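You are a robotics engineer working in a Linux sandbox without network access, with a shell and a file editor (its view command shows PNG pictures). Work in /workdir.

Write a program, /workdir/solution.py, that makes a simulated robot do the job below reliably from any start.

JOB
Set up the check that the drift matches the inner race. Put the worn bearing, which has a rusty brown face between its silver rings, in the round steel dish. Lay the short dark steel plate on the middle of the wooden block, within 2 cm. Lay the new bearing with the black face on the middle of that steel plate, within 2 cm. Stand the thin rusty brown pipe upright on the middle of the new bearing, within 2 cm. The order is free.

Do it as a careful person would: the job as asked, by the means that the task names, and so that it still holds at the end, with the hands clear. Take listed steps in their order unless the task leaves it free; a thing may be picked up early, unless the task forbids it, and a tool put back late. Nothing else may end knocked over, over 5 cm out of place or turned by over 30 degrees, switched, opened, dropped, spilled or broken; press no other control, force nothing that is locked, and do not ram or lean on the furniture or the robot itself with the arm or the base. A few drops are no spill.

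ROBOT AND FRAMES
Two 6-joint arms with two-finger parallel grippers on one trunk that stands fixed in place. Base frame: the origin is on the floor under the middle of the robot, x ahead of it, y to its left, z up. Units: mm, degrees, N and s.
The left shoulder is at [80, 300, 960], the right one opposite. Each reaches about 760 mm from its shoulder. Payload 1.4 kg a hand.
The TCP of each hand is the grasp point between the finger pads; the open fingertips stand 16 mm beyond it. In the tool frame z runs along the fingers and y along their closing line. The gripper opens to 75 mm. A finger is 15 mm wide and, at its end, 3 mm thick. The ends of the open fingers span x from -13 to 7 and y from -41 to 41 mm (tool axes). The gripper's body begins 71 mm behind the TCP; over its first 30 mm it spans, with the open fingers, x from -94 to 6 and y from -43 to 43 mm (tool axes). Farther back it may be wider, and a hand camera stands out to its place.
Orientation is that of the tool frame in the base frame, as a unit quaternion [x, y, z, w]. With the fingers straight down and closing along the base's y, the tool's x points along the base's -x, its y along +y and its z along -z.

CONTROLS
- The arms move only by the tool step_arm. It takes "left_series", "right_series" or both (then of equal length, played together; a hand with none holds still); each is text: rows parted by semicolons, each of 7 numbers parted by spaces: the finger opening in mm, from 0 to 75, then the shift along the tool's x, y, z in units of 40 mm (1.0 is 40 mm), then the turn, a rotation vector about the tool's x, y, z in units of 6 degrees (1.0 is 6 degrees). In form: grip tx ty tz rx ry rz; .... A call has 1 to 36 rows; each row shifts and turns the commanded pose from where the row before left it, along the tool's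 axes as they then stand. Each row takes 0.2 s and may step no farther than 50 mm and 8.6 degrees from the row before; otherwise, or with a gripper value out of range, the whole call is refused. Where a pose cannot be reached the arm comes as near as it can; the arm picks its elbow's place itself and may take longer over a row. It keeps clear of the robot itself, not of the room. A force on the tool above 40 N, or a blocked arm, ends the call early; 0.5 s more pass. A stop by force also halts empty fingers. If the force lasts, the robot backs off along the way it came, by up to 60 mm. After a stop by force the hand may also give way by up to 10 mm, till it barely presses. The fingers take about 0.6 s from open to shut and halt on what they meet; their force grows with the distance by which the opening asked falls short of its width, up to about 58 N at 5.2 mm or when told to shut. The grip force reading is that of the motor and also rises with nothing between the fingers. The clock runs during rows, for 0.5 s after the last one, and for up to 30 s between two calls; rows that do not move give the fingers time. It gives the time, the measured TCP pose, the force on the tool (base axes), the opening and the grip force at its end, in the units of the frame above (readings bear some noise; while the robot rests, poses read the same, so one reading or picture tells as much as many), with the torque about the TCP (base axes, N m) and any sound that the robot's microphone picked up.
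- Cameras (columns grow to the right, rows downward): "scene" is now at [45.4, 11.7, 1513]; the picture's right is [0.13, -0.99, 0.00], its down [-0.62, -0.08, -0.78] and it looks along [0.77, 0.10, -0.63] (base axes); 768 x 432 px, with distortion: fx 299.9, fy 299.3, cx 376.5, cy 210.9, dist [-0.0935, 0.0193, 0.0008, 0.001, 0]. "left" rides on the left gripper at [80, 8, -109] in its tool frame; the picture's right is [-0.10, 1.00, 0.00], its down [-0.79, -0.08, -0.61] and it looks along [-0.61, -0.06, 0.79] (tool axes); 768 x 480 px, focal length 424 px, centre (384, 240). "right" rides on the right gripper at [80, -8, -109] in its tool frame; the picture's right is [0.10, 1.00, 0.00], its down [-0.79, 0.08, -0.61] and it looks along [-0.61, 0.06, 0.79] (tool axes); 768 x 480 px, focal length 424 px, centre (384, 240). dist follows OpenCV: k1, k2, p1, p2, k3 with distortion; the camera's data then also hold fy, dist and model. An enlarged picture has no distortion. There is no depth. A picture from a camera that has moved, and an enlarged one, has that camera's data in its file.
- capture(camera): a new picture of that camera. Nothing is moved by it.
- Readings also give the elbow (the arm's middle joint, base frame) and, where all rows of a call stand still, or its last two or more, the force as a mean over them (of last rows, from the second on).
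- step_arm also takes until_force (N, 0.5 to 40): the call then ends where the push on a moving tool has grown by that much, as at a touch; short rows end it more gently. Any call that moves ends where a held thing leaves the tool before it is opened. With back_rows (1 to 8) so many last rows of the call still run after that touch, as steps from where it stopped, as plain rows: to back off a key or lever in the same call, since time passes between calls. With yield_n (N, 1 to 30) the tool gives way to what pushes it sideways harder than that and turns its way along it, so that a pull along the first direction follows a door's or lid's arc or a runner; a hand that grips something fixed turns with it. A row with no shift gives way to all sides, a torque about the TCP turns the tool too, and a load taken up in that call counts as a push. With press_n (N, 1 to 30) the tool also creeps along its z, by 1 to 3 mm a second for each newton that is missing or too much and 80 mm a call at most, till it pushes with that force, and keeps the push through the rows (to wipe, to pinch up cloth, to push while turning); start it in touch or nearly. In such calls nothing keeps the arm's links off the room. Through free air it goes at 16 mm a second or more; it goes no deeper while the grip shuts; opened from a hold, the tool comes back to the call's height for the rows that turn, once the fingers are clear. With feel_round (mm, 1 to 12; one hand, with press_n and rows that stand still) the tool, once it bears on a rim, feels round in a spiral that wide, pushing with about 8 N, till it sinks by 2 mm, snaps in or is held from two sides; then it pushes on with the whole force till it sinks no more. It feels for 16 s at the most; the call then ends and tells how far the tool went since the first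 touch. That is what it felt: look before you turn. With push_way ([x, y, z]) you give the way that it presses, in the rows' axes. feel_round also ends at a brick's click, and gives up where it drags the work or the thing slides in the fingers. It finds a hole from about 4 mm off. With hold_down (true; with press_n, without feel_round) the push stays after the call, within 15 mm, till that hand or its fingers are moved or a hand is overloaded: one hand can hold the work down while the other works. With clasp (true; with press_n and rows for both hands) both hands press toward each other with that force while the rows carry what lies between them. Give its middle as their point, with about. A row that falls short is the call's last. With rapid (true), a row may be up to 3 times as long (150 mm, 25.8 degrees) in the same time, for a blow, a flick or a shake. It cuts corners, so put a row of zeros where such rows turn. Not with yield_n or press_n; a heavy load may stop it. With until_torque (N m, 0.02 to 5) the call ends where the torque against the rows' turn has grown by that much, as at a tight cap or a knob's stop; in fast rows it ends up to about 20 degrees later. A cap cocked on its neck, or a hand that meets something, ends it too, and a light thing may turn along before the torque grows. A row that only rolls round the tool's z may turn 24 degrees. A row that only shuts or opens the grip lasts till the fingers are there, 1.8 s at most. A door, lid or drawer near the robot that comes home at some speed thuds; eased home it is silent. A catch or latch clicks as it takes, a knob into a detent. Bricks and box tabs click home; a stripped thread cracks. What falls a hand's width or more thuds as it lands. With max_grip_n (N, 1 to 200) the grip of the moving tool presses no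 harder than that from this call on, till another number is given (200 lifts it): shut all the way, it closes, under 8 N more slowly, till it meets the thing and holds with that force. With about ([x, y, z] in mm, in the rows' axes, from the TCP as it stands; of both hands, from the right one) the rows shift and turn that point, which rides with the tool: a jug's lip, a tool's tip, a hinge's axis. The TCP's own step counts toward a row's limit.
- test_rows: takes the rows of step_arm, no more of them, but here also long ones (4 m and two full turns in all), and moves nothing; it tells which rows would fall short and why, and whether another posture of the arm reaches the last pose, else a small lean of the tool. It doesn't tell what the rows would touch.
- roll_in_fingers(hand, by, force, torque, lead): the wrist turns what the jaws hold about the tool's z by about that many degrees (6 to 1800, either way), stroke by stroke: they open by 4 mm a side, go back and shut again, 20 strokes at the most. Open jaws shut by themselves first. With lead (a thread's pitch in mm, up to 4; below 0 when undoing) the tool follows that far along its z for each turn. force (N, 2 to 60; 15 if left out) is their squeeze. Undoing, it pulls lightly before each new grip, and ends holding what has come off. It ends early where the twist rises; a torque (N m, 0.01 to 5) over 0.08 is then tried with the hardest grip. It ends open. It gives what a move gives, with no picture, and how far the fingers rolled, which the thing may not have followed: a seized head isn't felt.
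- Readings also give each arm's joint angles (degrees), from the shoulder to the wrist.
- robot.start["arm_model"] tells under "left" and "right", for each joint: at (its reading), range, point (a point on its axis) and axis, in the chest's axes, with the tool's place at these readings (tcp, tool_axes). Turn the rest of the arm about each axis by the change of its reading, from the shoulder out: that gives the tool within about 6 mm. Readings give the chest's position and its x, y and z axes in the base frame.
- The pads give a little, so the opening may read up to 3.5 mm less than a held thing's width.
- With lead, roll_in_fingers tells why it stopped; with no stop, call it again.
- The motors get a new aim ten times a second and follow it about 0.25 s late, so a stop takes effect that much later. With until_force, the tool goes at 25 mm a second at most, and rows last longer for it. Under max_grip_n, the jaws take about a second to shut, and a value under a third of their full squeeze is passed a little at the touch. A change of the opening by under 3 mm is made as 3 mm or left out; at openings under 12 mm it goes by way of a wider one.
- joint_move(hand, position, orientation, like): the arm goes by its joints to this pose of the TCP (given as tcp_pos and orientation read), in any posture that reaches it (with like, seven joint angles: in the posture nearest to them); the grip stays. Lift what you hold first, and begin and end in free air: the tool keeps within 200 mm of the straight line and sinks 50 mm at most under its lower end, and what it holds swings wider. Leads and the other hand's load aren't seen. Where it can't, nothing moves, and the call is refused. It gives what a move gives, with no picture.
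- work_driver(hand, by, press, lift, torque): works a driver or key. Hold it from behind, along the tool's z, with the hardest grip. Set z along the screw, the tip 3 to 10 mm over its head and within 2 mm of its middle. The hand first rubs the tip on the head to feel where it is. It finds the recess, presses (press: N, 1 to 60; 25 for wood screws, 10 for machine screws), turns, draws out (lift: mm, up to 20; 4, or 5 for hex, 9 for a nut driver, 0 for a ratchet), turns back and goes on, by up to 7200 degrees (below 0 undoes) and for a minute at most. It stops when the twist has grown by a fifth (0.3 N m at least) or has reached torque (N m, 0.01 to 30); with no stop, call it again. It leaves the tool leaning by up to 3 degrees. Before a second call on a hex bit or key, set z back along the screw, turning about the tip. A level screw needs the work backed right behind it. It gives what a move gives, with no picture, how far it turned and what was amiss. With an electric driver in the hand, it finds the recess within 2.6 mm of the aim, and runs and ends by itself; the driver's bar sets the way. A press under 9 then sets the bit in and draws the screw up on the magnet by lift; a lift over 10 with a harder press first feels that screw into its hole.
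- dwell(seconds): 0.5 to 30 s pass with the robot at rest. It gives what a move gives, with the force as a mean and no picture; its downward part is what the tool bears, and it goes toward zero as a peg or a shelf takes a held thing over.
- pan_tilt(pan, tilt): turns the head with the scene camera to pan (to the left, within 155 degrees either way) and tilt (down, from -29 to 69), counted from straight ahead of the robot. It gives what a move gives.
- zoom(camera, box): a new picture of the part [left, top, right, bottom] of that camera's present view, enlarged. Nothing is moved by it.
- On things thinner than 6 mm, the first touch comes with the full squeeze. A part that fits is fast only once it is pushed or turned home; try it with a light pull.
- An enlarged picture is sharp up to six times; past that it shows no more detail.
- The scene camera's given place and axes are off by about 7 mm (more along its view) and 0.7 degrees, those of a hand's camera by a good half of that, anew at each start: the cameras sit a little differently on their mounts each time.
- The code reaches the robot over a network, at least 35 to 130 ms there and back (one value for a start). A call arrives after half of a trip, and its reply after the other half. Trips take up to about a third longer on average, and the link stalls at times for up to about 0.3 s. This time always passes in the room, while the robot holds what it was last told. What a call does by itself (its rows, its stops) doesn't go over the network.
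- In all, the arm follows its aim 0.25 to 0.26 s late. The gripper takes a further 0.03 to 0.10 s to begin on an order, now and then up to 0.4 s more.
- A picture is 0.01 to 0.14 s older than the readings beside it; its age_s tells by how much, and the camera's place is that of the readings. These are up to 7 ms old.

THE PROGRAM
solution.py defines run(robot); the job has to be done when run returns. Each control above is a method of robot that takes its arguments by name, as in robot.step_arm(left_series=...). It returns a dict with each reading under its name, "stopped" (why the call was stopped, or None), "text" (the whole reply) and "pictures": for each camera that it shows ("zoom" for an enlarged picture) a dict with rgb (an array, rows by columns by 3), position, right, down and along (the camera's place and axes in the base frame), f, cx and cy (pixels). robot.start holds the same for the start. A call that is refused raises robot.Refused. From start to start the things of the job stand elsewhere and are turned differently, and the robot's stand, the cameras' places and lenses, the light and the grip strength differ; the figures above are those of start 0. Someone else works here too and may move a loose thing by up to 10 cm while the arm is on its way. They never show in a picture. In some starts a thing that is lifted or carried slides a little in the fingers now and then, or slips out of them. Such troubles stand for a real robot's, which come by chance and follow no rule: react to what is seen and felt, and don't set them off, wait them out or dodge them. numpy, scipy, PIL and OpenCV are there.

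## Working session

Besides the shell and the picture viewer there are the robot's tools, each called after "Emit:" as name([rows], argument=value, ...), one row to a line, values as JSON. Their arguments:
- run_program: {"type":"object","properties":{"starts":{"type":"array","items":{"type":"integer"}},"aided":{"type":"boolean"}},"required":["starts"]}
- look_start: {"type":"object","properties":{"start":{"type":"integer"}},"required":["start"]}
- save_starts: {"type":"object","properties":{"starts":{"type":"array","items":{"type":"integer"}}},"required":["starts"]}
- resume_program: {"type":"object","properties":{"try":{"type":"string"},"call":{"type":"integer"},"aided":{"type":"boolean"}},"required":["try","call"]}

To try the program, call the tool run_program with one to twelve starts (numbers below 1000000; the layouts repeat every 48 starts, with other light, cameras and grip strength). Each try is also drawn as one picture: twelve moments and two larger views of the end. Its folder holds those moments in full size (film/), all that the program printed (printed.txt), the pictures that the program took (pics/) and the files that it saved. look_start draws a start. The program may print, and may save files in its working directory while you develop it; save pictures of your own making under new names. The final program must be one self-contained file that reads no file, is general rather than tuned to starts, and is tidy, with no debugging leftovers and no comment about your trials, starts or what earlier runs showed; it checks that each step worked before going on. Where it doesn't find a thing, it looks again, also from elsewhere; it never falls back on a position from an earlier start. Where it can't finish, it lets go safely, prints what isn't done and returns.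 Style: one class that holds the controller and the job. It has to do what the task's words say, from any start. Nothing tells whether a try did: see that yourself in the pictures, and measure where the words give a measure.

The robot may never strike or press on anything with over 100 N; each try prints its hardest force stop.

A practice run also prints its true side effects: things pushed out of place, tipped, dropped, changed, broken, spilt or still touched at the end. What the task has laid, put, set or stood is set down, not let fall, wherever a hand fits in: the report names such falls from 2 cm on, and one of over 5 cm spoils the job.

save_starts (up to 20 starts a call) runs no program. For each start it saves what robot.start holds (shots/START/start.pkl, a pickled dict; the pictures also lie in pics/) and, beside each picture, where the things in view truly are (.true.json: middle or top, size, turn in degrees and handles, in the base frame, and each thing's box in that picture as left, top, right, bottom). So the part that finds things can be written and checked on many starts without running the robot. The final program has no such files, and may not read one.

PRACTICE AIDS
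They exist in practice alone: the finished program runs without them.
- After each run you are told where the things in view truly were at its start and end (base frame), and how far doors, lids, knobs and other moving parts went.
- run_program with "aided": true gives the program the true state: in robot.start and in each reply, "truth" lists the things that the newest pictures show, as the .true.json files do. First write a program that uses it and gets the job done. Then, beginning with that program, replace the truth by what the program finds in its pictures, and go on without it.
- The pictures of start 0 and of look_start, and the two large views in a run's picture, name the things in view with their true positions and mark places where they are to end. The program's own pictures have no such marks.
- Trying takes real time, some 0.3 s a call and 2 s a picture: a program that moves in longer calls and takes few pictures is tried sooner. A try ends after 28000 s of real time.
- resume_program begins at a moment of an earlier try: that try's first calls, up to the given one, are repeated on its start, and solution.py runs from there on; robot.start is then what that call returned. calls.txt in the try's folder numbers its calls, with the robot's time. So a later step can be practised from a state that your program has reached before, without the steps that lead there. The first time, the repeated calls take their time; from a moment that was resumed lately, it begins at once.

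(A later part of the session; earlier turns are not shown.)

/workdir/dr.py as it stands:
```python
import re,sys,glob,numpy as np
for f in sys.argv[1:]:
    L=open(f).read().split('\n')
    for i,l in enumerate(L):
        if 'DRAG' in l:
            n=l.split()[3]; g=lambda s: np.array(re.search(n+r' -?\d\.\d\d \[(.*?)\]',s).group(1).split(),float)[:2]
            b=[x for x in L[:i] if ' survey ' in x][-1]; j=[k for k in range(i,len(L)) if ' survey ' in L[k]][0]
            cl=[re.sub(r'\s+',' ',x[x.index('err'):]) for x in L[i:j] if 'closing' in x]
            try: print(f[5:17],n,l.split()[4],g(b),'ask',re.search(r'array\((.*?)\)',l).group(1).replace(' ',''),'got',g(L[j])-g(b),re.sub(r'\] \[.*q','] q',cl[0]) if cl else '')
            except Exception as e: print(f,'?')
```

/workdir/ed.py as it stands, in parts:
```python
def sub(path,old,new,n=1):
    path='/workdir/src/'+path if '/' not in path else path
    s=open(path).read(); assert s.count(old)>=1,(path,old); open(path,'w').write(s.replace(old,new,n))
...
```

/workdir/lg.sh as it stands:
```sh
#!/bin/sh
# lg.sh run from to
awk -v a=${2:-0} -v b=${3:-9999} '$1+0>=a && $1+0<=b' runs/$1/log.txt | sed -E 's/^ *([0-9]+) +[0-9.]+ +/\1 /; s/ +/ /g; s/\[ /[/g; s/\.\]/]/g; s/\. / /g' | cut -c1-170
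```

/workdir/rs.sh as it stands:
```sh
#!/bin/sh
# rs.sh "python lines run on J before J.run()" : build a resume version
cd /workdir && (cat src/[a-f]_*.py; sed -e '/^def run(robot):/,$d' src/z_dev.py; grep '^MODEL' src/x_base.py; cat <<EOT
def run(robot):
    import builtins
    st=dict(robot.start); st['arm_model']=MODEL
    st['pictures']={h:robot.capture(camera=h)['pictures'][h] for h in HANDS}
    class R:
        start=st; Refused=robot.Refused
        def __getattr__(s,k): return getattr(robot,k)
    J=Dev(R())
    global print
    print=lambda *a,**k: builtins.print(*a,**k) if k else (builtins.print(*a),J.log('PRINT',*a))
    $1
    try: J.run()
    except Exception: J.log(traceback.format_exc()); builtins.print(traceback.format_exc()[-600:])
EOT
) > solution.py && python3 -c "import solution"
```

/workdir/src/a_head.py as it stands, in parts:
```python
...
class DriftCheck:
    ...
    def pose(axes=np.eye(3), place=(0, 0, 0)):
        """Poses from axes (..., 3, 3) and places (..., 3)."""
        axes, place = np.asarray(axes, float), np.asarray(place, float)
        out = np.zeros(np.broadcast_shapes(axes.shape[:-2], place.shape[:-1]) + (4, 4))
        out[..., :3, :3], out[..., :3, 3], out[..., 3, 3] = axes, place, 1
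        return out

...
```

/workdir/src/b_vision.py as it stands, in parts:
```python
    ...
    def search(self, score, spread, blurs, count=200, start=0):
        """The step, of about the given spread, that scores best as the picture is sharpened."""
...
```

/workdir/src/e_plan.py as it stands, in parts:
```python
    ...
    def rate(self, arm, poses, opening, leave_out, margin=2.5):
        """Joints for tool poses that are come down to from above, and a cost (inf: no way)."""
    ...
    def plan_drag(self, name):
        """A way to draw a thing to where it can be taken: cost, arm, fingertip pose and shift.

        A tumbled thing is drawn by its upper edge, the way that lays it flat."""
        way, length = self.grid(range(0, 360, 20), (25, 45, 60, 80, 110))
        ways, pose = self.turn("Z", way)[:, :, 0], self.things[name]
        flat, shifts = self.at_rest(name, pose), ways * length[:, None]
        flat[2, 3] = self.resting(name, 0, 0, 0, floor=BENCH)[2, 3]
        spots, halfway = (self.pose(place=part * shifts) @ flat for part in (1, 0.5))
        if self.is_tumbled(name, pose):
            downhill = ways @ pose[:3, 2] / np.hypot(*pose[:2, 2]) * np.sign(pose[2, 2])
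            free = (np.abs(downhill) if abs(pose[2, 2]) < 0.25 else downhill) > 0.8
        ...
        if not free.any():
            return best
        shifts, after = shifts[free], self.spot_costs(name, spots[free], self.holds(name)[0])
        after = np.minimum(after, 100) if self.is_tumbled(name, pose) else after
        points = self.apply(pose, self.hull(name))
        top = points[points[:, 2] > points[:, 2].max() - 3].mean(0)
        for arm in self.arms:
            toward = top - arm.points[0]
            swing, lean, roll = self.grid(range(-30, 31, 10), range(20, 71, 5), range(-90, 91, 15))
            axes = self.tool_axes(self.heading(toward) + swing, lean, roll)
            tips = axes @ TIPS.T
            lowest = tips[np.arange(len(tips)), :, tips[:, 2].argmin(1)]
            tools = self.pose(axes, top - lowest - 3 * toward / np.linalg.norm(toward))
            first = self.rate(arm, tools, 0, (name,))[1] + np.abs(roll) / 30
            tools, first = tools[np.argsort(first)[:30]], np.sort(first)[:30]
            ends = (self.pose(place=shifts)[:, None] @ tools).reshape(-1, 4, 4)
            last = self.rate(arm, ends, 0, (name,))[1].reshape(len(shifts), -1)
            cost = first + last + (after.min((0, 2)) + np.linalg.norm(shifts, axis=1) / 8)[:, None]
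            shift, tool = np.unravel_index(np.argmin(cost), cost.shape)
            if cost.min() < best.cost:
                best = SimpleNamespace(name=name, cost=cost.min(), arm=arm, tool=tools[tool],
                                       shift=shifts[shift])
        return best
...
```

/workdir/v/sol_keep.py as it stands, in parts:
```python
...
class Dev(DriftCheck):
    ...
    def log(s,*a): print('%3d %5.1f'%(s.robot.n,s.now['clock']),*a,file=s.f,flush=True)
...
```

```bash
cd /workdir && ./lg.sh 030_start150 80 135; python3 dr.py runs/030_start150/log.txt; sed -n 95,106p runs/030_start150/calls.txt | cut -c1-150; cat ed.py
```

```text
81 touch asked 6 gone 0.4 above 2.9 thing [618 216.3 876.8] z [41.8 -7.6] Fz 2.6
82 touch asked 6 gone 0.1 above 2.8 thing [618.3 217.3 876.7] z [41.7 -7.5] Fz 4.3
83 touch asked 6 gone 0.3 above 2.5 thing [618.5 216.2 876.4] z [41.6 -7.6] Fz 5.9
83 closing err [-0.5 -1.6 -0.5] [-0.1 0.5 -0.2] F [-12.6, 1.1, 5.9] q [9 40 85 9 89 -3]
87 hold new 0.58 step [0.3 -0.1 -0.8 0 0 0 ] at [2.7 -0.1 12.8] gap 38.6 TRUE [623 213 895] y3 t2.0
89 located block 0.53 tw [1.2 -1.7 -1.5] sh [-4.4 4 5.5] q [20 36 71 21 90 -2]
89 hold new 0.61 step [0.9 0.7 -1.3 0 0 0 ] at [3.6 0.5 11.5] gap 38.6 TRUE [613 95 966] y-7 t5.0
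92 located block 0.50 tw [0.5 -1.6 -1.9] sh [-3.5 2.8 3.5] q [21 54 48 25 92 -1]
92 hold new 0.64 step [0.1 -0.7 -0.3 -0 -0 -0 ] at [3.8 -0.2 11.2] gap 38.6 TRUE [672 70 938] y-5 t7.0
94 hover err [-0.8 -1.4 11 ] [-0.1 -0.6 0.3] F [-5.3, 1.7, -1.8] q [21 55 48 25 92 -1]
95 touch asked 14 gone 10.1 above 0.9 thing [672.8 73.5 918.7] z [-4.8 1.8] Fz 2.1
96 released thing [672.5 73.7 918.6] z [-4.6 1.7 57.1] F [-5.9, 1.8, -1.2]
103 survey edge 535.0 block 0.73 [675 76 879] dish 0.45 [644 400 881] plate 0.73 [673 75 904] new 0.74 [674 69 916] worn 0.67 [767 132 866] pipe 0.51 [577 -176 873]
103 MOVE worn left 18 ('DRAG', array([-61.3, 51.4, 0 ]))
105 located worn 0.68 tw [1.4 -1 -1.3] sh [-0.9 0.7 8.1] q [11 54 56 16 86 87]
108 located worn 0.68 tw [1.4 -0.5 -1.3] sh [-1.8 -1.3 7.1] q [8 68 38 16 85 86]
111 closing err [0.4 1.2 6.9] [-0 -0.1 -0.2] F [-6.9, 1.5, 1.0] q [8 72 36 19 85 85]
112 closing err [-49.8 51.5 -16.6] [-2.3 -10 -1.5] F [7.7, -3.0, 4.7] q [2 56 82 -21 78 83]
120 survey edge 535.0 block 0.74 [675 76 879] dish 0.45 [644 400 881] plate 0.75 [673 75 904] new 0.73 [674 70 916] worn 0.67 [768 132 866] pipe 0.54 [578 -176 873]
120 MOVE worn left 19 ('DRAG', array([-61.3, 51.4, 0 ]))
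122 located worn 0.66 tw [2 -0.4 -1.3] sh [-1.8 1.3 8 ] q [11 54 56 16 87 87]
128 located worn 0.64 tw [1.5 -0.3 -1.5] sh [-1.4 -1.1 6.5] q [8 72 32 21 86 86]
133 closing err [-0 -0.4 5.4] [0.2 -0.1 -0.1] F [-0.4, -0.3, 1.7] q [8 72 36 19 86 85]
134 closing err [-50.6 51 -16.4] [-2.3 -9.8 -1.3] F [10.2, -2.4, 3.2] q [3 55 82 -21 79 83]
030_start150 worn left [767. 132.] ask [-61.3,51.4,0.] got [1. 0.] err [0.4 1.2 6.9] q [ 8 72 36 19 85 85]
030_start150 worn left [768. 132.] ask [-61.3,51.4,0.] got [0. 1.] err [-0. -0.4 5.4] q [ 8 72 36 19 86 85]
030_start150 worn left [768. 133.] ask [-61.3,51.4,0.] got [0. 0.] err [0.1 0.4 3.1] q [ 8 73 34 20 85 85]
030_start150 worn left [768. 133.] ask [-61.3,51.4,0.] got [1. 0.] err [-1.1 0.8 2.5] q [ 8 72 36 19 85 85]
030_start150 worn left [769. 133.] ask [-61.3,51.4,0.] got [0. 1.] err [-0.8 0.8 1. ] q [ 8 72 35 19 85 85]
030_start150 worn left [769. 134.] ask [-61.3,51.4,0.] got [1. 0.] err [0.1 0.5 4.8] q [ 8 72 36 18 85 85]
030_start150 worn left [770. 134.] ask [-61.3,51.4,0.] got [-1.  1.] err [-0.4 0.2 5.1] q [ 8 73 34 20 86 85]
030_start150 worn left [769. 135.] ask [-61.3,51.4,0.] got [1. 0.] err [-0.1 1.1 3.2] q [ 8 72 36 18 85 85]
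95 171.1 s step_arm
96 172.3 s step_arm
97 174.5 s step_arm
98 175.9 s step_arm
99 182.7 s step_arm
100 182.8 s zoom
101 183.0 s zoom
102 187.0 s zoom
103 187.2 s zoom
104 194.6 s step_arm
105 194.8 s capture
106 199.2 s step_arm
def sub(path,old,new,n=1):
    path='/workdir/src/'+path if '/' not in path else path
    s=open(path).read(); assert s.count(old)>=1,(path,old); open(path,'w').write(s.replace(old,new,n))
def cut(path,a,b,new=''):
    path='/workdir/src/'+path
    s=open(path).read(); i=s.index(a); j=s.index(b,i) if b else len(s); open(path,'w').write(s[:i]+new+s[j:])
```

```bash
cd /workdir && python3 - <<'EOF'
from ed import *
sub('e_plan.py','''        A tumbled thing is drawn by its upper edge, the way that lays it flat."""''',
'''        A tumbled thing is drawn by its upper edge, the way that lays it flat. Rolled, the hand
        reaches farther, but its tips' corner no longer hooks into a bearing's bore."""''')
sub('e_plan.py','range(20, 71, 5), range(-90, 91, 15))','range(20, 71, 3), range(-75, 76, 15))')
sub('e_plan.py','''            tools = self.pose(axes, top - lowest - 3 * toward / np.linalg.norm(toward))
            first = self.rate(arm, tools, 0, (name,))[1] + np.abs(roll) / 30
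''','''            tools = self.pose(axes, top - lowest - toward / np.linalg.norm(toward))
            first = (self.rate(arm, tools, 0, (name,))[1] + np.abs(roll / 25) ** 3
                     + self.random.uniform(0, 2 * self.moves[name], len(tools)))
''')
EOF
sh rs.sh "pass"
```

```text
(no output)
```

Emit:
resume_program(try="030_start150", call=99, aided=true)

```text
start 150: the program ran to its end; ended at 656 s after 250 calls; force stops 1, the hardest at 40 N; side effects: none; picture: runs/033_start150/film.png
truly, at the start (base frame, mm): worn bearing middle [699.0, 203.0, 866.0], turned 59.0 degrees; short press plate middle [544.0, -1.0, 866.0], turned -90.0 degrees; hardwood block top [670.0, 75.0, 898.0], turned -90.0 degrees; new bearing middle [622.0, 215.0, 866.0], turned 4.0 degrees; steel drift pipe middle [574.0, -176.0, 872.0], turned -85.0 degrees; new bearing inner race middle [622.0, 215.0, 866.0], turned to 0.0 degrees (shut 0.0, open 360.0); steel parts dish middle [639.0, 399.0, 881.0], turned -77.0 degrees; worn bearing inner race middle [699.0, 203.0, 866.0], turned to 0.0 degrees (shut 0.0, open 360.0); hardwood block middle [670.0, 75.0, 879.0], turned -90.0 degrees
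truly, at the end (base frame, mm): worn bearing middle [641.0, 401.0, 880.0], turned 93.0 degrees; dish top [639.0, 399.0, 874.0], turned -77.0 degrees; short press plate middle [664.0, 74.0, 904.0], turned -17.0 degrees; hardwood block top [668.0, 75.0, 898.0], turned -88.0 degrees; new bearing middle [666.0, 69.0, 916.0], turned -5.0 degrees; steel drift pipe middle [664.0, 69.0, 990.0], turned 31.0 degrees; worn bearing inner race middle [641.0, 401.0, 880.0], turned to -2.6 degrees (shut 0.0, open 360.0); steel parts dish middle [639.0, 399.0, 881.0], turned -77.0 degrees
truly, parts that move: new bearing inner race turns from 0 (shut) to 360 (open) degrees: 0 at the start, 0 to 0 on the way, -0 at the end; worn bearing inner race turns from 0 (shut) to 360 (open) degrees: 0 at the start, -2.6 to 0.1 on the way, -2.6 at the end; shaft seal box lid turns from 0 (shut) to 150 (open) degrees: -0 at the start, -0 to -0 on the way, -0 at the end; repair kit box lid turns from 0 (shut) to 150 (open) degrees: -0 at the start, -0 to -0 on the way, -0 at the end; bearing box lid turns from 0 (shut) to 150 (open) degrees: -0 at the start, -0 to -0 on the way, -0 at the end; front puller jaw turns from -6 (shut) to 28 (open) degrees: -0.3 at the start, -0.3 to -0.3 on the way, -0.3 at the end; upper puller jaw turns from -6 (shut) to 28 (open) degrees: 21 at the start, 21 to 21 on the way, 21 at the end; puller spindle slides from -60 (shut) to 2 (open) mm: 0 at the start, 0 to 0 on the way, 0 at the end
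Looking again: the worn is out of the left hand's reach.
Looking again: the worn is out of the left hand's reach.
Looking again: the worn is out of the left hand's reach.
Looking again: the left hand has no way to go on with the worn.
Looking again: the left hand has no way to go on with the worn.
Looking again: the left arm was stopped: stopped in row 2 (left hand): the force on the tool passed its limit at 40 N (the readings are from after the stop); the commanded pose is now the measured one.
```

```bash
cd /workdir && ./lg.sh 033_start150 0 400
```

```text
8 survey edge 535.0 block 0.60 [675 76 879] dish 0.41 [644 400 881] plate 0.63 [673 75 904] new 0.70 [674 70 916] worn 0.63 [767 132 866] pipe 0.53 [578 -175 873]
10 located block 0.54 tw [0.7 -1.5 -1.5] sh [-1.4 4.1 6.7] q [20 36 56 60 90 0]
13 located block 0.49 tw [0.8 4.9 0.3] sh [6.1 -10.6 3.2] q [32 36 55 60 90 0]
14 MOVE worn left 31 ('DRAG', array([-103.4, 37.6, 0 ]))
16 located worn 0.52 tw [-1.2 -0.4 -1.7] sh [-0.9 4.4 3.2] q [10 56 49 18 72 -59]
22 located worn 0.57 tw [-1.4 -0.1 -0.4] sh [-6 8 4.5] q [12 71 29 22 72 -58]
22 PRINT Looking again: the worn is out of the left hand's reach.
28 survey edge 535.0 block 0.74 [675 76 879] dish 0.43 [644 400 881] plate 0.75 [673 75 904] new 0.73 [674 70 916] worn 0.65 [767 132 866] pipe 0.50 [577 -176 873]
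28 MOVE worn left 34 ('DRAG', array([-103.4, 37.6, 0 ]))
30 located worn 0.52 tw [-2.1 0.4 -1.1] sh [-7.1 6.8 6.2] q [9 56 49 18 72 -58]
30 PRINT Looking again: the worn is out of the left hand's reach.
36 survey edge 535.0 block 0.74 [675 76 879] dish 0.46 [644 400 881] plate 0.73 [673 75 904] new 0.74 [674 70 916] worn 0.68 [767 132 866] pipe 0.51 [577 -176 873]
36 MOVE worn left 34 ('DRAG', array([-103.4, 37.6, 0 ]))
38 located worn 0.50 tw [-1.7 0 -1 ] sh [-5.6 7.1 6.3] q [9 56 50 18 72 -58]
38 PRINT Looking again: the worn is out of the left hand's reach.
45 survey edge 535.0 block 0.74 [675 76 879] dish 0.46 [644 400 881] plate 0.75 [673 75 904] new 0.73 [674 69 916] worn 0.64 [767 132 866] pipe 0.54 [577 -176 873]
45 MOVE worn left 35 ('DRAG', array([-61.3, 51.4, 0 ]))
47 located worn 0.62 tw [-0.3 -0.9 -1.4] sh [-2.2 5.1 3.8] q [12 54 54 14 83 -52]
50 located worn 0.56 tw [-0.8 -0.3 -0.5] sh [-5.6 6.3 3.4] q [15 71 31 18 83 -51]
54 closing err [-0.8 -0.5 4.2] [-0.3 -0.8 -0.1] F [-0.8, -0.5, 0.9] q [15 74 28 19 82 -50]
55 closing err [-49.9 33 -5.3] [-0.4 -12.9 -4.7] F [7.9, -7.1, 4.8] q [12 53 83 -25 77 -56]
63 survey edge 535.0 block 0.72 [673 76 879] dish 0.46 [644 400 881] plate 0.71 [671 75 904] new 0.73 [672 70 916] worn 0.67 [734 151 866] pipe 0.51 [577 -176 873]
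63 MOVE worn left 10 ('DRAG', array([-22.5, 39 , 0 ]))
65 located worn 0.66 tw [-0.1 -0.9 -1.1] sh [-3.5 2.3 4.7] q [14 50 54 25 92 -15]
68 located worn 0.55 tw [0.5 -1.2 -1 ] sh [-5.1 4.4 2.6] q [14 67 32 27 91 -15]
72 closing err [-2 0.2 1.2] [-0.3 0 -0.3] F [-1.8, 1.0, -1.4] q [14 70 29 29 92 -15]
73 closing err [-16.6 35.5 -3.8] [-2 -7.2 -1.1] F [7.6, -4.7, 5.9] q [11 54 66 0 88 -17]
80 survey edge 535.0 block 0.74 [673 76 879] dish 0.47 [644 400 881] plate 0.73 [671 75 904] new 0.74 [672 70 916] worn 0.70 [729 166 866] pipe 0.50 [577 -176 873]
80 MOVE worn left 17 goal
82 located worn 0.65 tw [-0.3 -0.8 -1.1] sh [-3.2 2.5 5.5] q [10 50 53 28 83 -7]
88 located worn 0.58 tw [-0.6 -0.5 -1 ] sh [-9 2.6 -0.2] q [10 71 24 32 82 -8]
88 PRINT Looking again: the left hand has no way to go on with the worn.
94 survey edge 535.0 block 0.73 [673 76 879] dish 0.45 [644 399 881] plate 0.74 [671 75 904] new 0.73 [672 70 916] worn 0.73 [729 166 866] pipe 0.50 [577 -176 873]
94 MOVE worn left 15 goal
96 located worn 0.66 tw [-0.4 -1.2 -1.3] sh [-3.9 2.2 5.3] q [9 51 53 28 84 -7]
99 located worn 0.58 tw [-0.2 -0.7 -0.2] sh [-8.8 4.3 3.7] q [10 72 21 34 82 -8]
99 PRINT Looking again: the left hand has no way to go on with the worn.
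105 survey edge 535.0 block 0.74 [673 76 879] dish 0.45 [644 400 881] plate 0.74 [670 75 904] new 0.73 [672 70 916] worn 0.71 [729 166 866] pipe 0.53 [577 -176 873]
105 MOVE worn left 17 goal
107 located worn 0.65 tw [-0.5 -1.2 -1.2] sh [-3.8 1.7 5.7] q [9 50 53 28 83 -8]
113 located worn 0.59 tw [-0.1 -0.2 -1.3] sh [-0.4 0.6 3.9] q [10 73 18 36 82 -8]
120 PRINT Looking again: the left arm was stopped: stopped in row 2 (left hand): the force on the tool passed its limit at 40 N (the readings are from after the stop); th
126 survey edge 535.0 block 0.73 [673 76 879] dish 0.47 [644 400 881] plate 0.74 [671 75 904] new 0.74 [672 70 916] worn 0.71 [729 166 866] pipe 0.52 [577 -176 873]
126 MOVE worn left 33 goal
128 located worn 0.66 tw [-0.6 -1.1 -1.3] sh [-3.5 1.7 5.3] q [9 50 53 27 83 -7]
134 located worn 0.57 tw [-0.7 -0.8 -1.9] sh [-5.4 2.8 2.6] q [10 72 21 35 82 -8]
140 touch asked 5 gone 3.1 above -1.0 thing [717.5 171.4 872.5] z [41.2 -15.1] Fz 4.5
140 closing err [-1.6 1.7 -4 ] [0.2 1.1 0 ] F [0.3, 0.2, 4.5] q [10 75 21 35 82 -9]
144 hold worn 0.62 step [-1.2 -0.7 1 -0 0 0 ] at [-0 -0.7 15.8] gap 38.6 TRUE [721 167 898] y62 t1.0
146 located dish 0.50 tw [1.5 1.9 -2.7] sh [-7.1 -2.5 11.3] q [-9 28 88 20 89 -2]
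146 hold worn 0.59 step [-2.5 -0.1 4.2 0 -0 -0 ] at [-2.6 -0.8 20.1] gap 38.6 TRUE [583 382 936] y91 t5.0
152 hover err [1.4 -0.4 15 ] [0.3 -1.5 -0.1] F [-0.3, 0.1, 1.2] q [-9 40 81 10 92 -2]
153 touch asked 22 gone 13.2 above 5.8 thing [645.5 399.9 883.7] z [4.4 0.5] Fz 2.8
154 touch asked 9 gone 0.7 above 5.1 thing [648.4 400 883.1] z [3.9 0.5] Fz 3.7
155 released thing [649.8 400 884.3] z [3.5 0.4 57.2] F [-2.2, 0.2, 2.7]
162 survey edge 535.0 block 0.73 [673 76 879] dish 0.52 [644 400 881] plate 0.74 [671 75 904] new 0.73 [672 70 916] worn 0.50 [647 403 880] pipe 0.50 [577 -176 873]
162 MOVE pipe right 35 ('via', array([605., -250]), np.float64(-110.0))
164 located pipe 0.51 tw [1.7 3.9 1.3] sh [0.1 -4.1 -1.7] q [17 24 89 33 96 10]
168 located pipe 0.52 tw [1.7 4.2 1.3] sh [3.7 -1.1 -5.9] q [15 35 79 28 94 7]
172 touch asked 10 gone 2.5 above 4.5 thing [569.8 -175.9 877.1] z [28.3 2.5] Fz 1.7
173 touch asked 7 gone 0.9 above 3.6 thing [569.7 -175.9 876.2] z [28.1 2.4] Fz 5.0
174 touch asked 7 gone 0.7 above 2.9 thing [569.3 -175 875.5] z [27.7 2.3] Fz 5.8
174 closing err [0.2 1.1 -3.1] [0 1 0.2] F [-10.5, -2.6, 5.8] q [14 38 80 29 94 7]
178 hold pipe 0.49 step [-2.6 -0 1.7 0 -0.3 0.1] at [-4.4 -0 9.1] gap 23.7 TRUE [570 -176 894] y-74 t92.0
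181 hover err [3.8 -9.2 25.2] [-0.7 -1.2 1.2] F [4.6, 0.3, -1.5] q [-1 52 49 61 59 -70]
182 touch asked 32 gone 15.7 above 19.6 thing [609.3 -259.3 882.5] z [-18.2 -54.3] Fz 1.9
183 touch asked 12 gone 2.1 above 17.5 thing [609.4 -258.3 880.4] z [-18.2 -54.3] Fz 4.3
184 released thing [616.6 -260.1 881.7] z [-18.1 -54.4 1.3] F [-4.5, 0.3, 2.9]
191 survey edge 535.0 block 0.73 [673 76 879] dish 0.52 [644 400 881] plate 0.74 [671 75 904] new 0.73 [672 70 916] worn 0.47 [648 404 880] pipe 0.56 [608 -251 873]
191 MOVE pipe right 20 goal
193 located pipe 0.64 tw [0.2 5.6 2 ] sh [-1.2 -12.8 0.7] q [5 54 39 69 79 114]
197 located pipe 0.62 tw [0.4 5.4 1.5] sh [1.6 -2.8 1.2] q [2 58 40 68 79 109]
208 touch asked 14 gone 0.4 above 10.8 thing [617.6 -222.9 883.8] z [11.8 17.5] Fz 12.4
209 touch asked 7 gone 0.3 above 10.5 thing [617.7 -222.8 883.5] z [11.9 17.9] Fz 13.5
209 closing err [1.3 0.8 4.5] [1.2 -0.3 0.2] F [0.8, -1.9, 13.5] q [0 59 43 67 77 108]
214 hold pipe 0.62 step [-0.7 -0.4 -0.3 -0.2 0.7 0.4] at [-30.2 -0.4 -5.4] gap 23.5 TRUE [604 -254 894] y-43 t86.0
217 located block 0.51 tw [1.3 3.6 0.4] sh [1.8 -8.7 -11 ] q [32 45 56 30 92 -1]
217 hold pipe 0.67 step [-1.1 -0.2 -0.1 0 -0 0.2] at [-31.3 -0.6 -5.5] gap 23.5 TRUE [601 25 981] y29 t29.0
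223 located block 0.54 tw [-0.1 -0.7 -1.6] sh [-1.1 9 8.3] q [2 29 65 59 66 -44]
224 located new 0.61 tw [1.3 3.7 0.9] sh [6.3 -1.6 -18.6] q [32 57 49 -1 91 0]
225 located new 0.47 tw [-0.6 -0.6 -1.5] sh [-2.2 8 8 ] q [2 29 65 59 66 -44]
225 SIDE pipe 0.66 step [-0.1 -0.2 -1.3 0.1 5.6 -0.5] at [-33.4 -0.2 -0.5] gap 23.5 TRUE [674 80 998] y30 t4.0
229 located new 0.72 tw [1.6 2.4 1.1] sh [6.9 -3.4 -21.2] q [32 52 62 -13 90 0]
230 located new 0.53 tw [-0.4 -1 -1.6] sh [-1.9 9.3 6.5] q [2 29 65 59 66 -44]
230 SIDE pipe 0.66 step [-0.7 0.1 2.3 0.1 1.4 -0.4] at [-34.5 0.3 3.5] gap 23.5 TRUE [668 71 1007] y31 t1.0
232 hover err [-0.4 0.3 13.7] [0.3 -0.8 0.1] F [7.8, 5.0, -2.6] q [32 51 65 -15 90 0]
233 touch asked 17 gone 1.7 above 12.1 thing [671.5 70.8 1001.7] z [-0.8 -0.4] Fz -1.8
234 touch asked 15 gone 10.7 above 1.4 thing [672.7 70.5 990.9] z [0.1 0.1] Fz -2.6
236 located new 0.60 tw [1 2.7 1 ] sh [7.8 -2 -18.4] q [32 52 65 -15 90 0]
237 located new 0.32 tw [-1.3 -0.8 -2 ] sh [-2.5 5.3 5.2] q [2 29 65 59 66 -44]
237 SIDE pipe 0.62 step [0.1 -0.1 -2.6 0.1 -0.6 -0.6] at [-34.3 0.9 0.1] gap 23.5 TRUE [664 69 990] y31 t1.0
237 stands foot [-1.9 -1.4 1.1] tilt [0.6 0.7] mid [-1.3 -0.5] q [32 52 65 -15 90 0] TRUE mid [-1.7 1 ] t 1
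239 released thing [670.9 71 994.3] z [-0.6 0.5 57.3] F [-2.7, -1.5, -0.8]
248 survey edge 535.0 block 0.73 [673 76 879] dish 0.51 [644 400 881] plate 0.73 [671 75 904] new 0.54 [672 70 916] worn 0.48 [648 404 880] pipe 0.68 [670 70 990]
```

```bash
cd /workdir && python3 - <<'EOF'
import glob,re
rows=[]
for f in sorted(glob.glob('runs/0[123]*/log.txt')):
    L=open(f).read().split('\n'); cur=None
    for l in L:
        if 'MOVE' in l: cur=l.split()[3:6]; drag='DRAG' in l; q=None
        if cur and ('located '+cur[0]) in l: q=re.search(r'q \[(.*?)\]',l).group(1).split()
        if cur and 'closing' in l and not drag:
            e=int(re.search(r'q \[(.*?)\]',l).group(1).split()[2])
            if e<42: print(f[5:17],cur,'closing elbow',e)
            cur=None
        if 'PRINT' in l and cur: print(f[5:17],cur,'DRAG' if drag else '',q,l.split('PRINT')[1][:80]); cur=None
EOF
python3 dr.py $(grep -l DRAG runs/*/log.txt) | grep -v start150 | cut -c1-150; sed -n 213,222p runs/033_start150/calls.txt
```

```text
014_start0/l ['worn', 'left', '18'] closing elbow 37
016_start0/l ['new', 'right', '4'] closing elbow 40
016_start0/l ['worn', 'left', '5'] closing elbow 35
016_start5/l ['new', 'right', '3'] closing elbow 39
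017_start0/l ['worn', 'left', '5'] closing elbow 36
017_start18/ ['worn', 'left', '1']  ['26', '40', '60', '53', '89', '-1']  the worn isn't where it was
017_start18/ ['plate', 'right', '24']  ['26', '27', '86', '51', '72', '-62']  the right arm was stopped: stopped in row 6 (right hand): the arm was blocked (
017_start21/ ['worn', 'left', '12'] closing elbow 38
017_start30/ ['pipe', 'right', '12']  ['-3', '19', '107', '9', '83', '0']  the pipe isn't where it was
017_start6/l ['worn', 'left', '5'] closing elbow 36
017_start6/l ['pipe', 'right', '14']  ['7', '47', '56', '63', '99', '-99']  the pipe isn't where it was
017_start6/l ['pipe', 'right', '21'] closing elbow 41
018_start15/ ['worn', 'left', '11'] closing elbow 37
018_start21/ ['worn', 'left', '10'] closing elbow 37
018_start21/ ['pipe', 'right', '8']  ['-7', '45', '62', '62', '61', '95']  Looking again: the pipe isn't seen where it was.
018_start21/ ['pipe', 'right', '6'] DRAG ['1', '48', '50', '49', '90', '1']  Not done: the pipe isn't seen in its place on the new.
018_start30/ ['plate', 'right', '6']  ['25', '31', '81', '47', '62', '-61']  Looking again: the plate isn't seen where it was.
018_start39/ ['worn', 'right', '16'] DRAG ['23', '65', '37', '19', '93', '-30']  Looking again: the worn isn't seen where it was.
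018_start39/ ['worn', 'right', '16'] DRAG ['24', '66', '36', '20', '96', '-29']  Looking again: the worn isn't seen where it was.
018_start39/ ['pipe', 'right', '26']  ['18', '49', '55', '18', '115', '12']  Looking again: the pipe isn't seen where it was.
018_start39/ ['pipe', 'right', '39']  ['24', '38', '69', '32', '86', '-8']  Looking again: the pipe isn't seen where it was.
018_start39/ ['pipe', 'right', '39']  ['24', '40', '67', '33', '86', '-8']  Looking again: the pipe isn't seen where it was.
018_start39/ ['pipe', 'right', '43']  ['24', '40', '67', '33', '87', '-8']  Looking again: the pipe isn't seen where it was.
018_start39/ ['pipe', 'right', '46']  ['24', '39', '68', '32', '87', '-8']  Looking again: the pipe isn't seen where it was.
018_start39/ ['pipe', 'right', '48']  ['24', '39', '67', '32', '86', '-8']  Looking again: the pipe isn't seen where it was.
018_start39/ ['pipe', 'right', '61']  ['24', '39', '68', '33', '86', '-8']  Looking again: the pipe isn't seen where it was.
018_start6/l ['worn', 'left', '5'] closing elbow 35
020_start100 ['worn', 'left', '3']  ['21', '55', '45', '40', '67', '-36']  Looking again: the worn isn't seen where it was.
020_start100 ['worn', 'left', '19'] closing elbow 35
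020_start103 ['worn', 'right', '20'] closing elbow 32
020_start106 ['worn', 'left', '3'] closing elbow 38
020_start107 ['plate', 'left', '13'] closing elbow 39
020_start108 ['worn', 'left', '2']  ['20', '54', '49', '31', '90', '1']  Looking again: the worn isn't seen where it was.
020_start109 ['pipe', 'right', '7']  ['-6', '58', '34', '82', '63', '101']  Looking again: the pipe isn't seen where it was.
020_start111 ['pipe', 'right', '9'] closing elbow 37
026_start102 ['pipe', 'right', '27'] closing elbow 40
026_start106 ['worn', 'left', '3'] closing elbow 38
026_start113 ['worn', 'left', '2']  ['16', '59', '39', '41', '93', '4']  Looking again: the worn isn't seen where it was.
026_start115 ['pipe', 'right', '35']  ['-14', '54', '37', '68', '73', '-85']  Looking again: the right hand has no way to go on with the pipe.
026_start115 ['pipe', 'right', '36']  ['-19', '58', '30', '71', '57', '-88']  Looking again: the right hand has no way to go on with the pipe.
026_start115 ['pipe', 'right', '34']  ['-14', '55', '34', '69', '74', '-84']  Looking again: the right hand has no way to go on with the pipe.
026_start115 ['pipe', 'right', '43']  ['-19', '57', '32', '70', '57', '-89']  Looking again: the right hand has no way to go on with the pipe.
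026_start115 ['pipe', 'right', '44']  ['-20', '58', '31', '71', '57', '-89']  Looking again: the right hand has no way to go on with the pipe.
026_start116 ['worn', 'left', '2'] closing elbow 40
026_start117 ['worn', 'left', '7'] closing elbow 37
026_start118 ['worn', 'left', '11'] closing elbow 30
026_start119 ['worn', 'left', '2'] closing elbow 40
027_start106 ['worn', 'left', '3'] closing elbow 40
027_start113 ['worn', 'left', '2'] closing elbow 38
027_start118 ['worn', 'left', '10']  ['23', '70', '24', '33', '91', '1']  Looking again: the worn isn't seen where it was.
027_start118 ['worn', 'left', '7'] closing elbow 38
027_start118 ['pipe', 'right', '9'] closing elbow 34
027_start119 ['worn', 'left', '2'] closing elbow 41
027_start123 ['worn', 'left', '6'] closing elbow 36
027_start123 ['pipe', 'right', '8'] closing elbow 34
027_start125 ['worn', 'left', '2'] closing elbow 40
027_start125 ['new', 'right', '6'] closing elbow 35
029_start127 ['worn', 'left', '2'] closing elbow 41
029_start127 ['plate', 'right', '4']  ['12', '39', '71', '59', '56', '-75']  Looking again: the plate isn't seen where it was.
029_start130 ['worn', 'left', '2']  ['16', '57', '45', '34', '86', '-2']  Looking again: the worn isn't seen where it was.
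029_start130 ['worn', 'left', '3'] closing elbow 30
029_start132 ['plate', 'right', '4']  ['23', '36', '76', '45', '58', '-66']  Looking again: the plate isn't seen where it was.
029_start134 ['new', 'right', '3'] closing elbow 40
029_start135 ['pipe', 'right', '9']  ['-17', '55', '53', '59', '62', '104']  Looking again: the pipe isn't seen where it was.
029_start137 ['worn', 'right', '41'] closing elbow 26
030_start141 ['plate', 'right', '7'] closing elbow 39
030_start141 ['pipe', 'right', '14']  ['-4', '45', '62', '68', '58', '74']  Looking again: the pipe isn't seen where it was.
030_start142 ['plate', 'right', '2']  ['36', '40', '66', '57', '60', '-52']  Looking again: the plate isn't seen where it was.
030_start142 ['plate', 'right', '3']  ['38', '47', '52', '68', '68', '-52']  Looking again: the plate isn't seen where it was.
030_start142 ['plate', 'right', '3']  ['36', '42', '63', '59', '59', '-55']  Looking again: the plate isn't seen where it was.
030_start142 ['plate', 'right', '4']  ['41', '58', '37', '61', '58', '-48']  Looking again: the plate isn't seen where it was.
030_start142 ['plate', 'right', '4']  ['41', '44', '51', '58', '60', '-46']  Looking again: the plate isn't seen where it was.
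030_start142 ['worn', 'left', '9']  ['-4', '39', '62', '60', '59', '-65']  Looking again: the worn isn't seen where it was.
030_start144 ['worn', 'left', '3'] closing elbow 33
030_start144 ['pipe', 'right', '7']  ['3', '45', '70', '58', '62', '92']  Looking again: the pipe isn't seen where it was.
030_start145 ['worn', 'left', '3'] closing elbow 40
030_start147 ['worn', 'left', '2'] closing elbow 40
030_start150 ['worn', 'left', '2']  ['9', '58', '48', '25', '89', '-3']  Looking again: the worn isn't seen where it was.
030_start150 ['pipe', 'right', '20'] closing elbow 40
030_start171 ['worn', 'left', '3'] closing elbow 38
030_start171 ['pipe', 'right', '41'] closing elbow 32
033_start150 ['worn', 'left', '31'] DRAG ['12', '71', '29', '22', '72', '-58']  Looking again: the worn is out of the left hand's reach.
033_start150 ['worn', 'left', '34'] DRAG ['9', '56', '49', '18', '72', '-58']  Looking again: the worn is out of the left hand's reach.
033_start150 ['worn', 'left', '34'] DRAG ['9', '56', '50', '18', '72', '-58']  Looking again: the worn is out of the left hand's reach.
033_start150 ['worn', 'left', '17']  ['10', '71', '24', '32', '82', '-8']  Looking again: the left hand has no way to go on with the worn.
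033_start150 ['worn', 'left', '15']  ['10', '72', '21', '34', '82', '-8']  Looking again: the left hand has no way to go on with the worn.
033_start150 ['worn', 'left', '17']  ['10', '73', '18', '36', '82', '-8']  Looking again: the left arm was stopped: stopped in row 2 (left hand): the forc
033_start150 ['worn', 'left', '33'] closing elbow 21
018_start15/ worn left [702.  11.] ask [-45.,0.,0.] got [-24.   2.] err [-1.3 -0.4 2.8] q [20 69 35 21 86 46]
018_start21/ pipe right [ 711. -243.] ask [-69.3,-40.,0.] got [-23. -15.] err [ 0.3 -1.8 6.1] q [ 6 56 52 20 93 2]
018_start21/ pipe right [ 688. -258.] ask [-52.,-30.,0.] got [-38. -26.] err [-0.8 0.4 2.3] q [ 5 55 52 29 91 1]
018_start21/ pipe right [ 650. -284.] ask [-30.,0.,0.] got [-14. -10.] err [1.7 0.2 4.7] q [ 3 38 88 0 92 1]
018_start21/ pipe right [ 636. -294.] ask [-30.,0.,0.] got [-16.  -9.] err [-0.5 -0.3 1.5] q [ 4 36 92 -2 96 2]
018_start21/ pipe right [ 620. -303.] ask [-15.,-26.,0.] got [-29. -29.] err [-1.3 0.6 1.9] q [ 0 52 49 50 89 0]
018_start39/ worn right [696. -73.] ask [-80.,0.,0.] got [0. 0.] 
018_start39/ worn right [696. -73.] ask [-80.,0.,0.] got [0. 0.] 
018_start39/ worn right [696. -73.] ask [-80.,0.,0.] got [-15.   4.] err [-0.7 0.3 1.4] q [ 25 67 37 19 97 -29]
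018_start39/ worn right [681. -69.] ask [-45.,0.,0.] got [-28.   1.] err [-0.6 1.4 5.2] q [ 26 60 52 12 96 -43]
020_start111 worn left [719. -15.] ask [-39.,22.5,0.] got [-42.  20.] err [-0.1 -0.1 3.1] q [ 28 64 44 15 92 -41]
026_start115 pipe right [ 634. -374.] ask [-95.3,55.,0.] got [-5.  2.] err [ 3.8 -0.3 6.2] q [-7 46 63 31 95 1]
027_start118 worn left [715.  69.] ask [-39.,22.5,0.] got [-32.  27.] err [-0.3 0.4 6.8] q [17 73 27 25 96 47]
027_start123 worn left [685.  24.] ask [-30.,0.,0.] got [-26.   7.] err [-0.8 0.5 2.4] q [23 62 46 16 97 31]
028_start124 plate right [ 526. -188.] ask [-19.2,16.1,0.] got [-8. 10.] err [-1.5 0.5 1.2] q [15 43 59 59 91 2]
029_start130 worn left [681.  56.] ask [-12.5,21.7,0.] got [-14.  23.] err [-1.9 1.5 5.8] q [ 22 62 47 15 90 -27]
029_start135 worn right [721. -51.] ask [-80.,0.,0.] got [-70.   1.] err [0.9 0.9 2.8] q [ 27 70 32 24 104 -38]
030_start139 new left [553. 225.] ask [-25.,0.,0.] got [-16.   1.] err [-0.3 -0.1 3.8] q [10 46 54 60 91 3]
030_start171 worn left [697.  35.] ask [-25.,0.,0.] got [-30.   0.] err [-0.3 -0.2 3.2] q [ 30 67 38 21 105 -38]
213 432.7 s step_arm
214 432.8 s capture
215 434.6 s step_arm
216 435.7 s step_arm
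217 436.7 s step_arm
218 437.9 s step_arm
219 439.4 s step_arm
220 440.2 s step_arm
221 441.2 s step_arm
222 443.4 s step_arm
```

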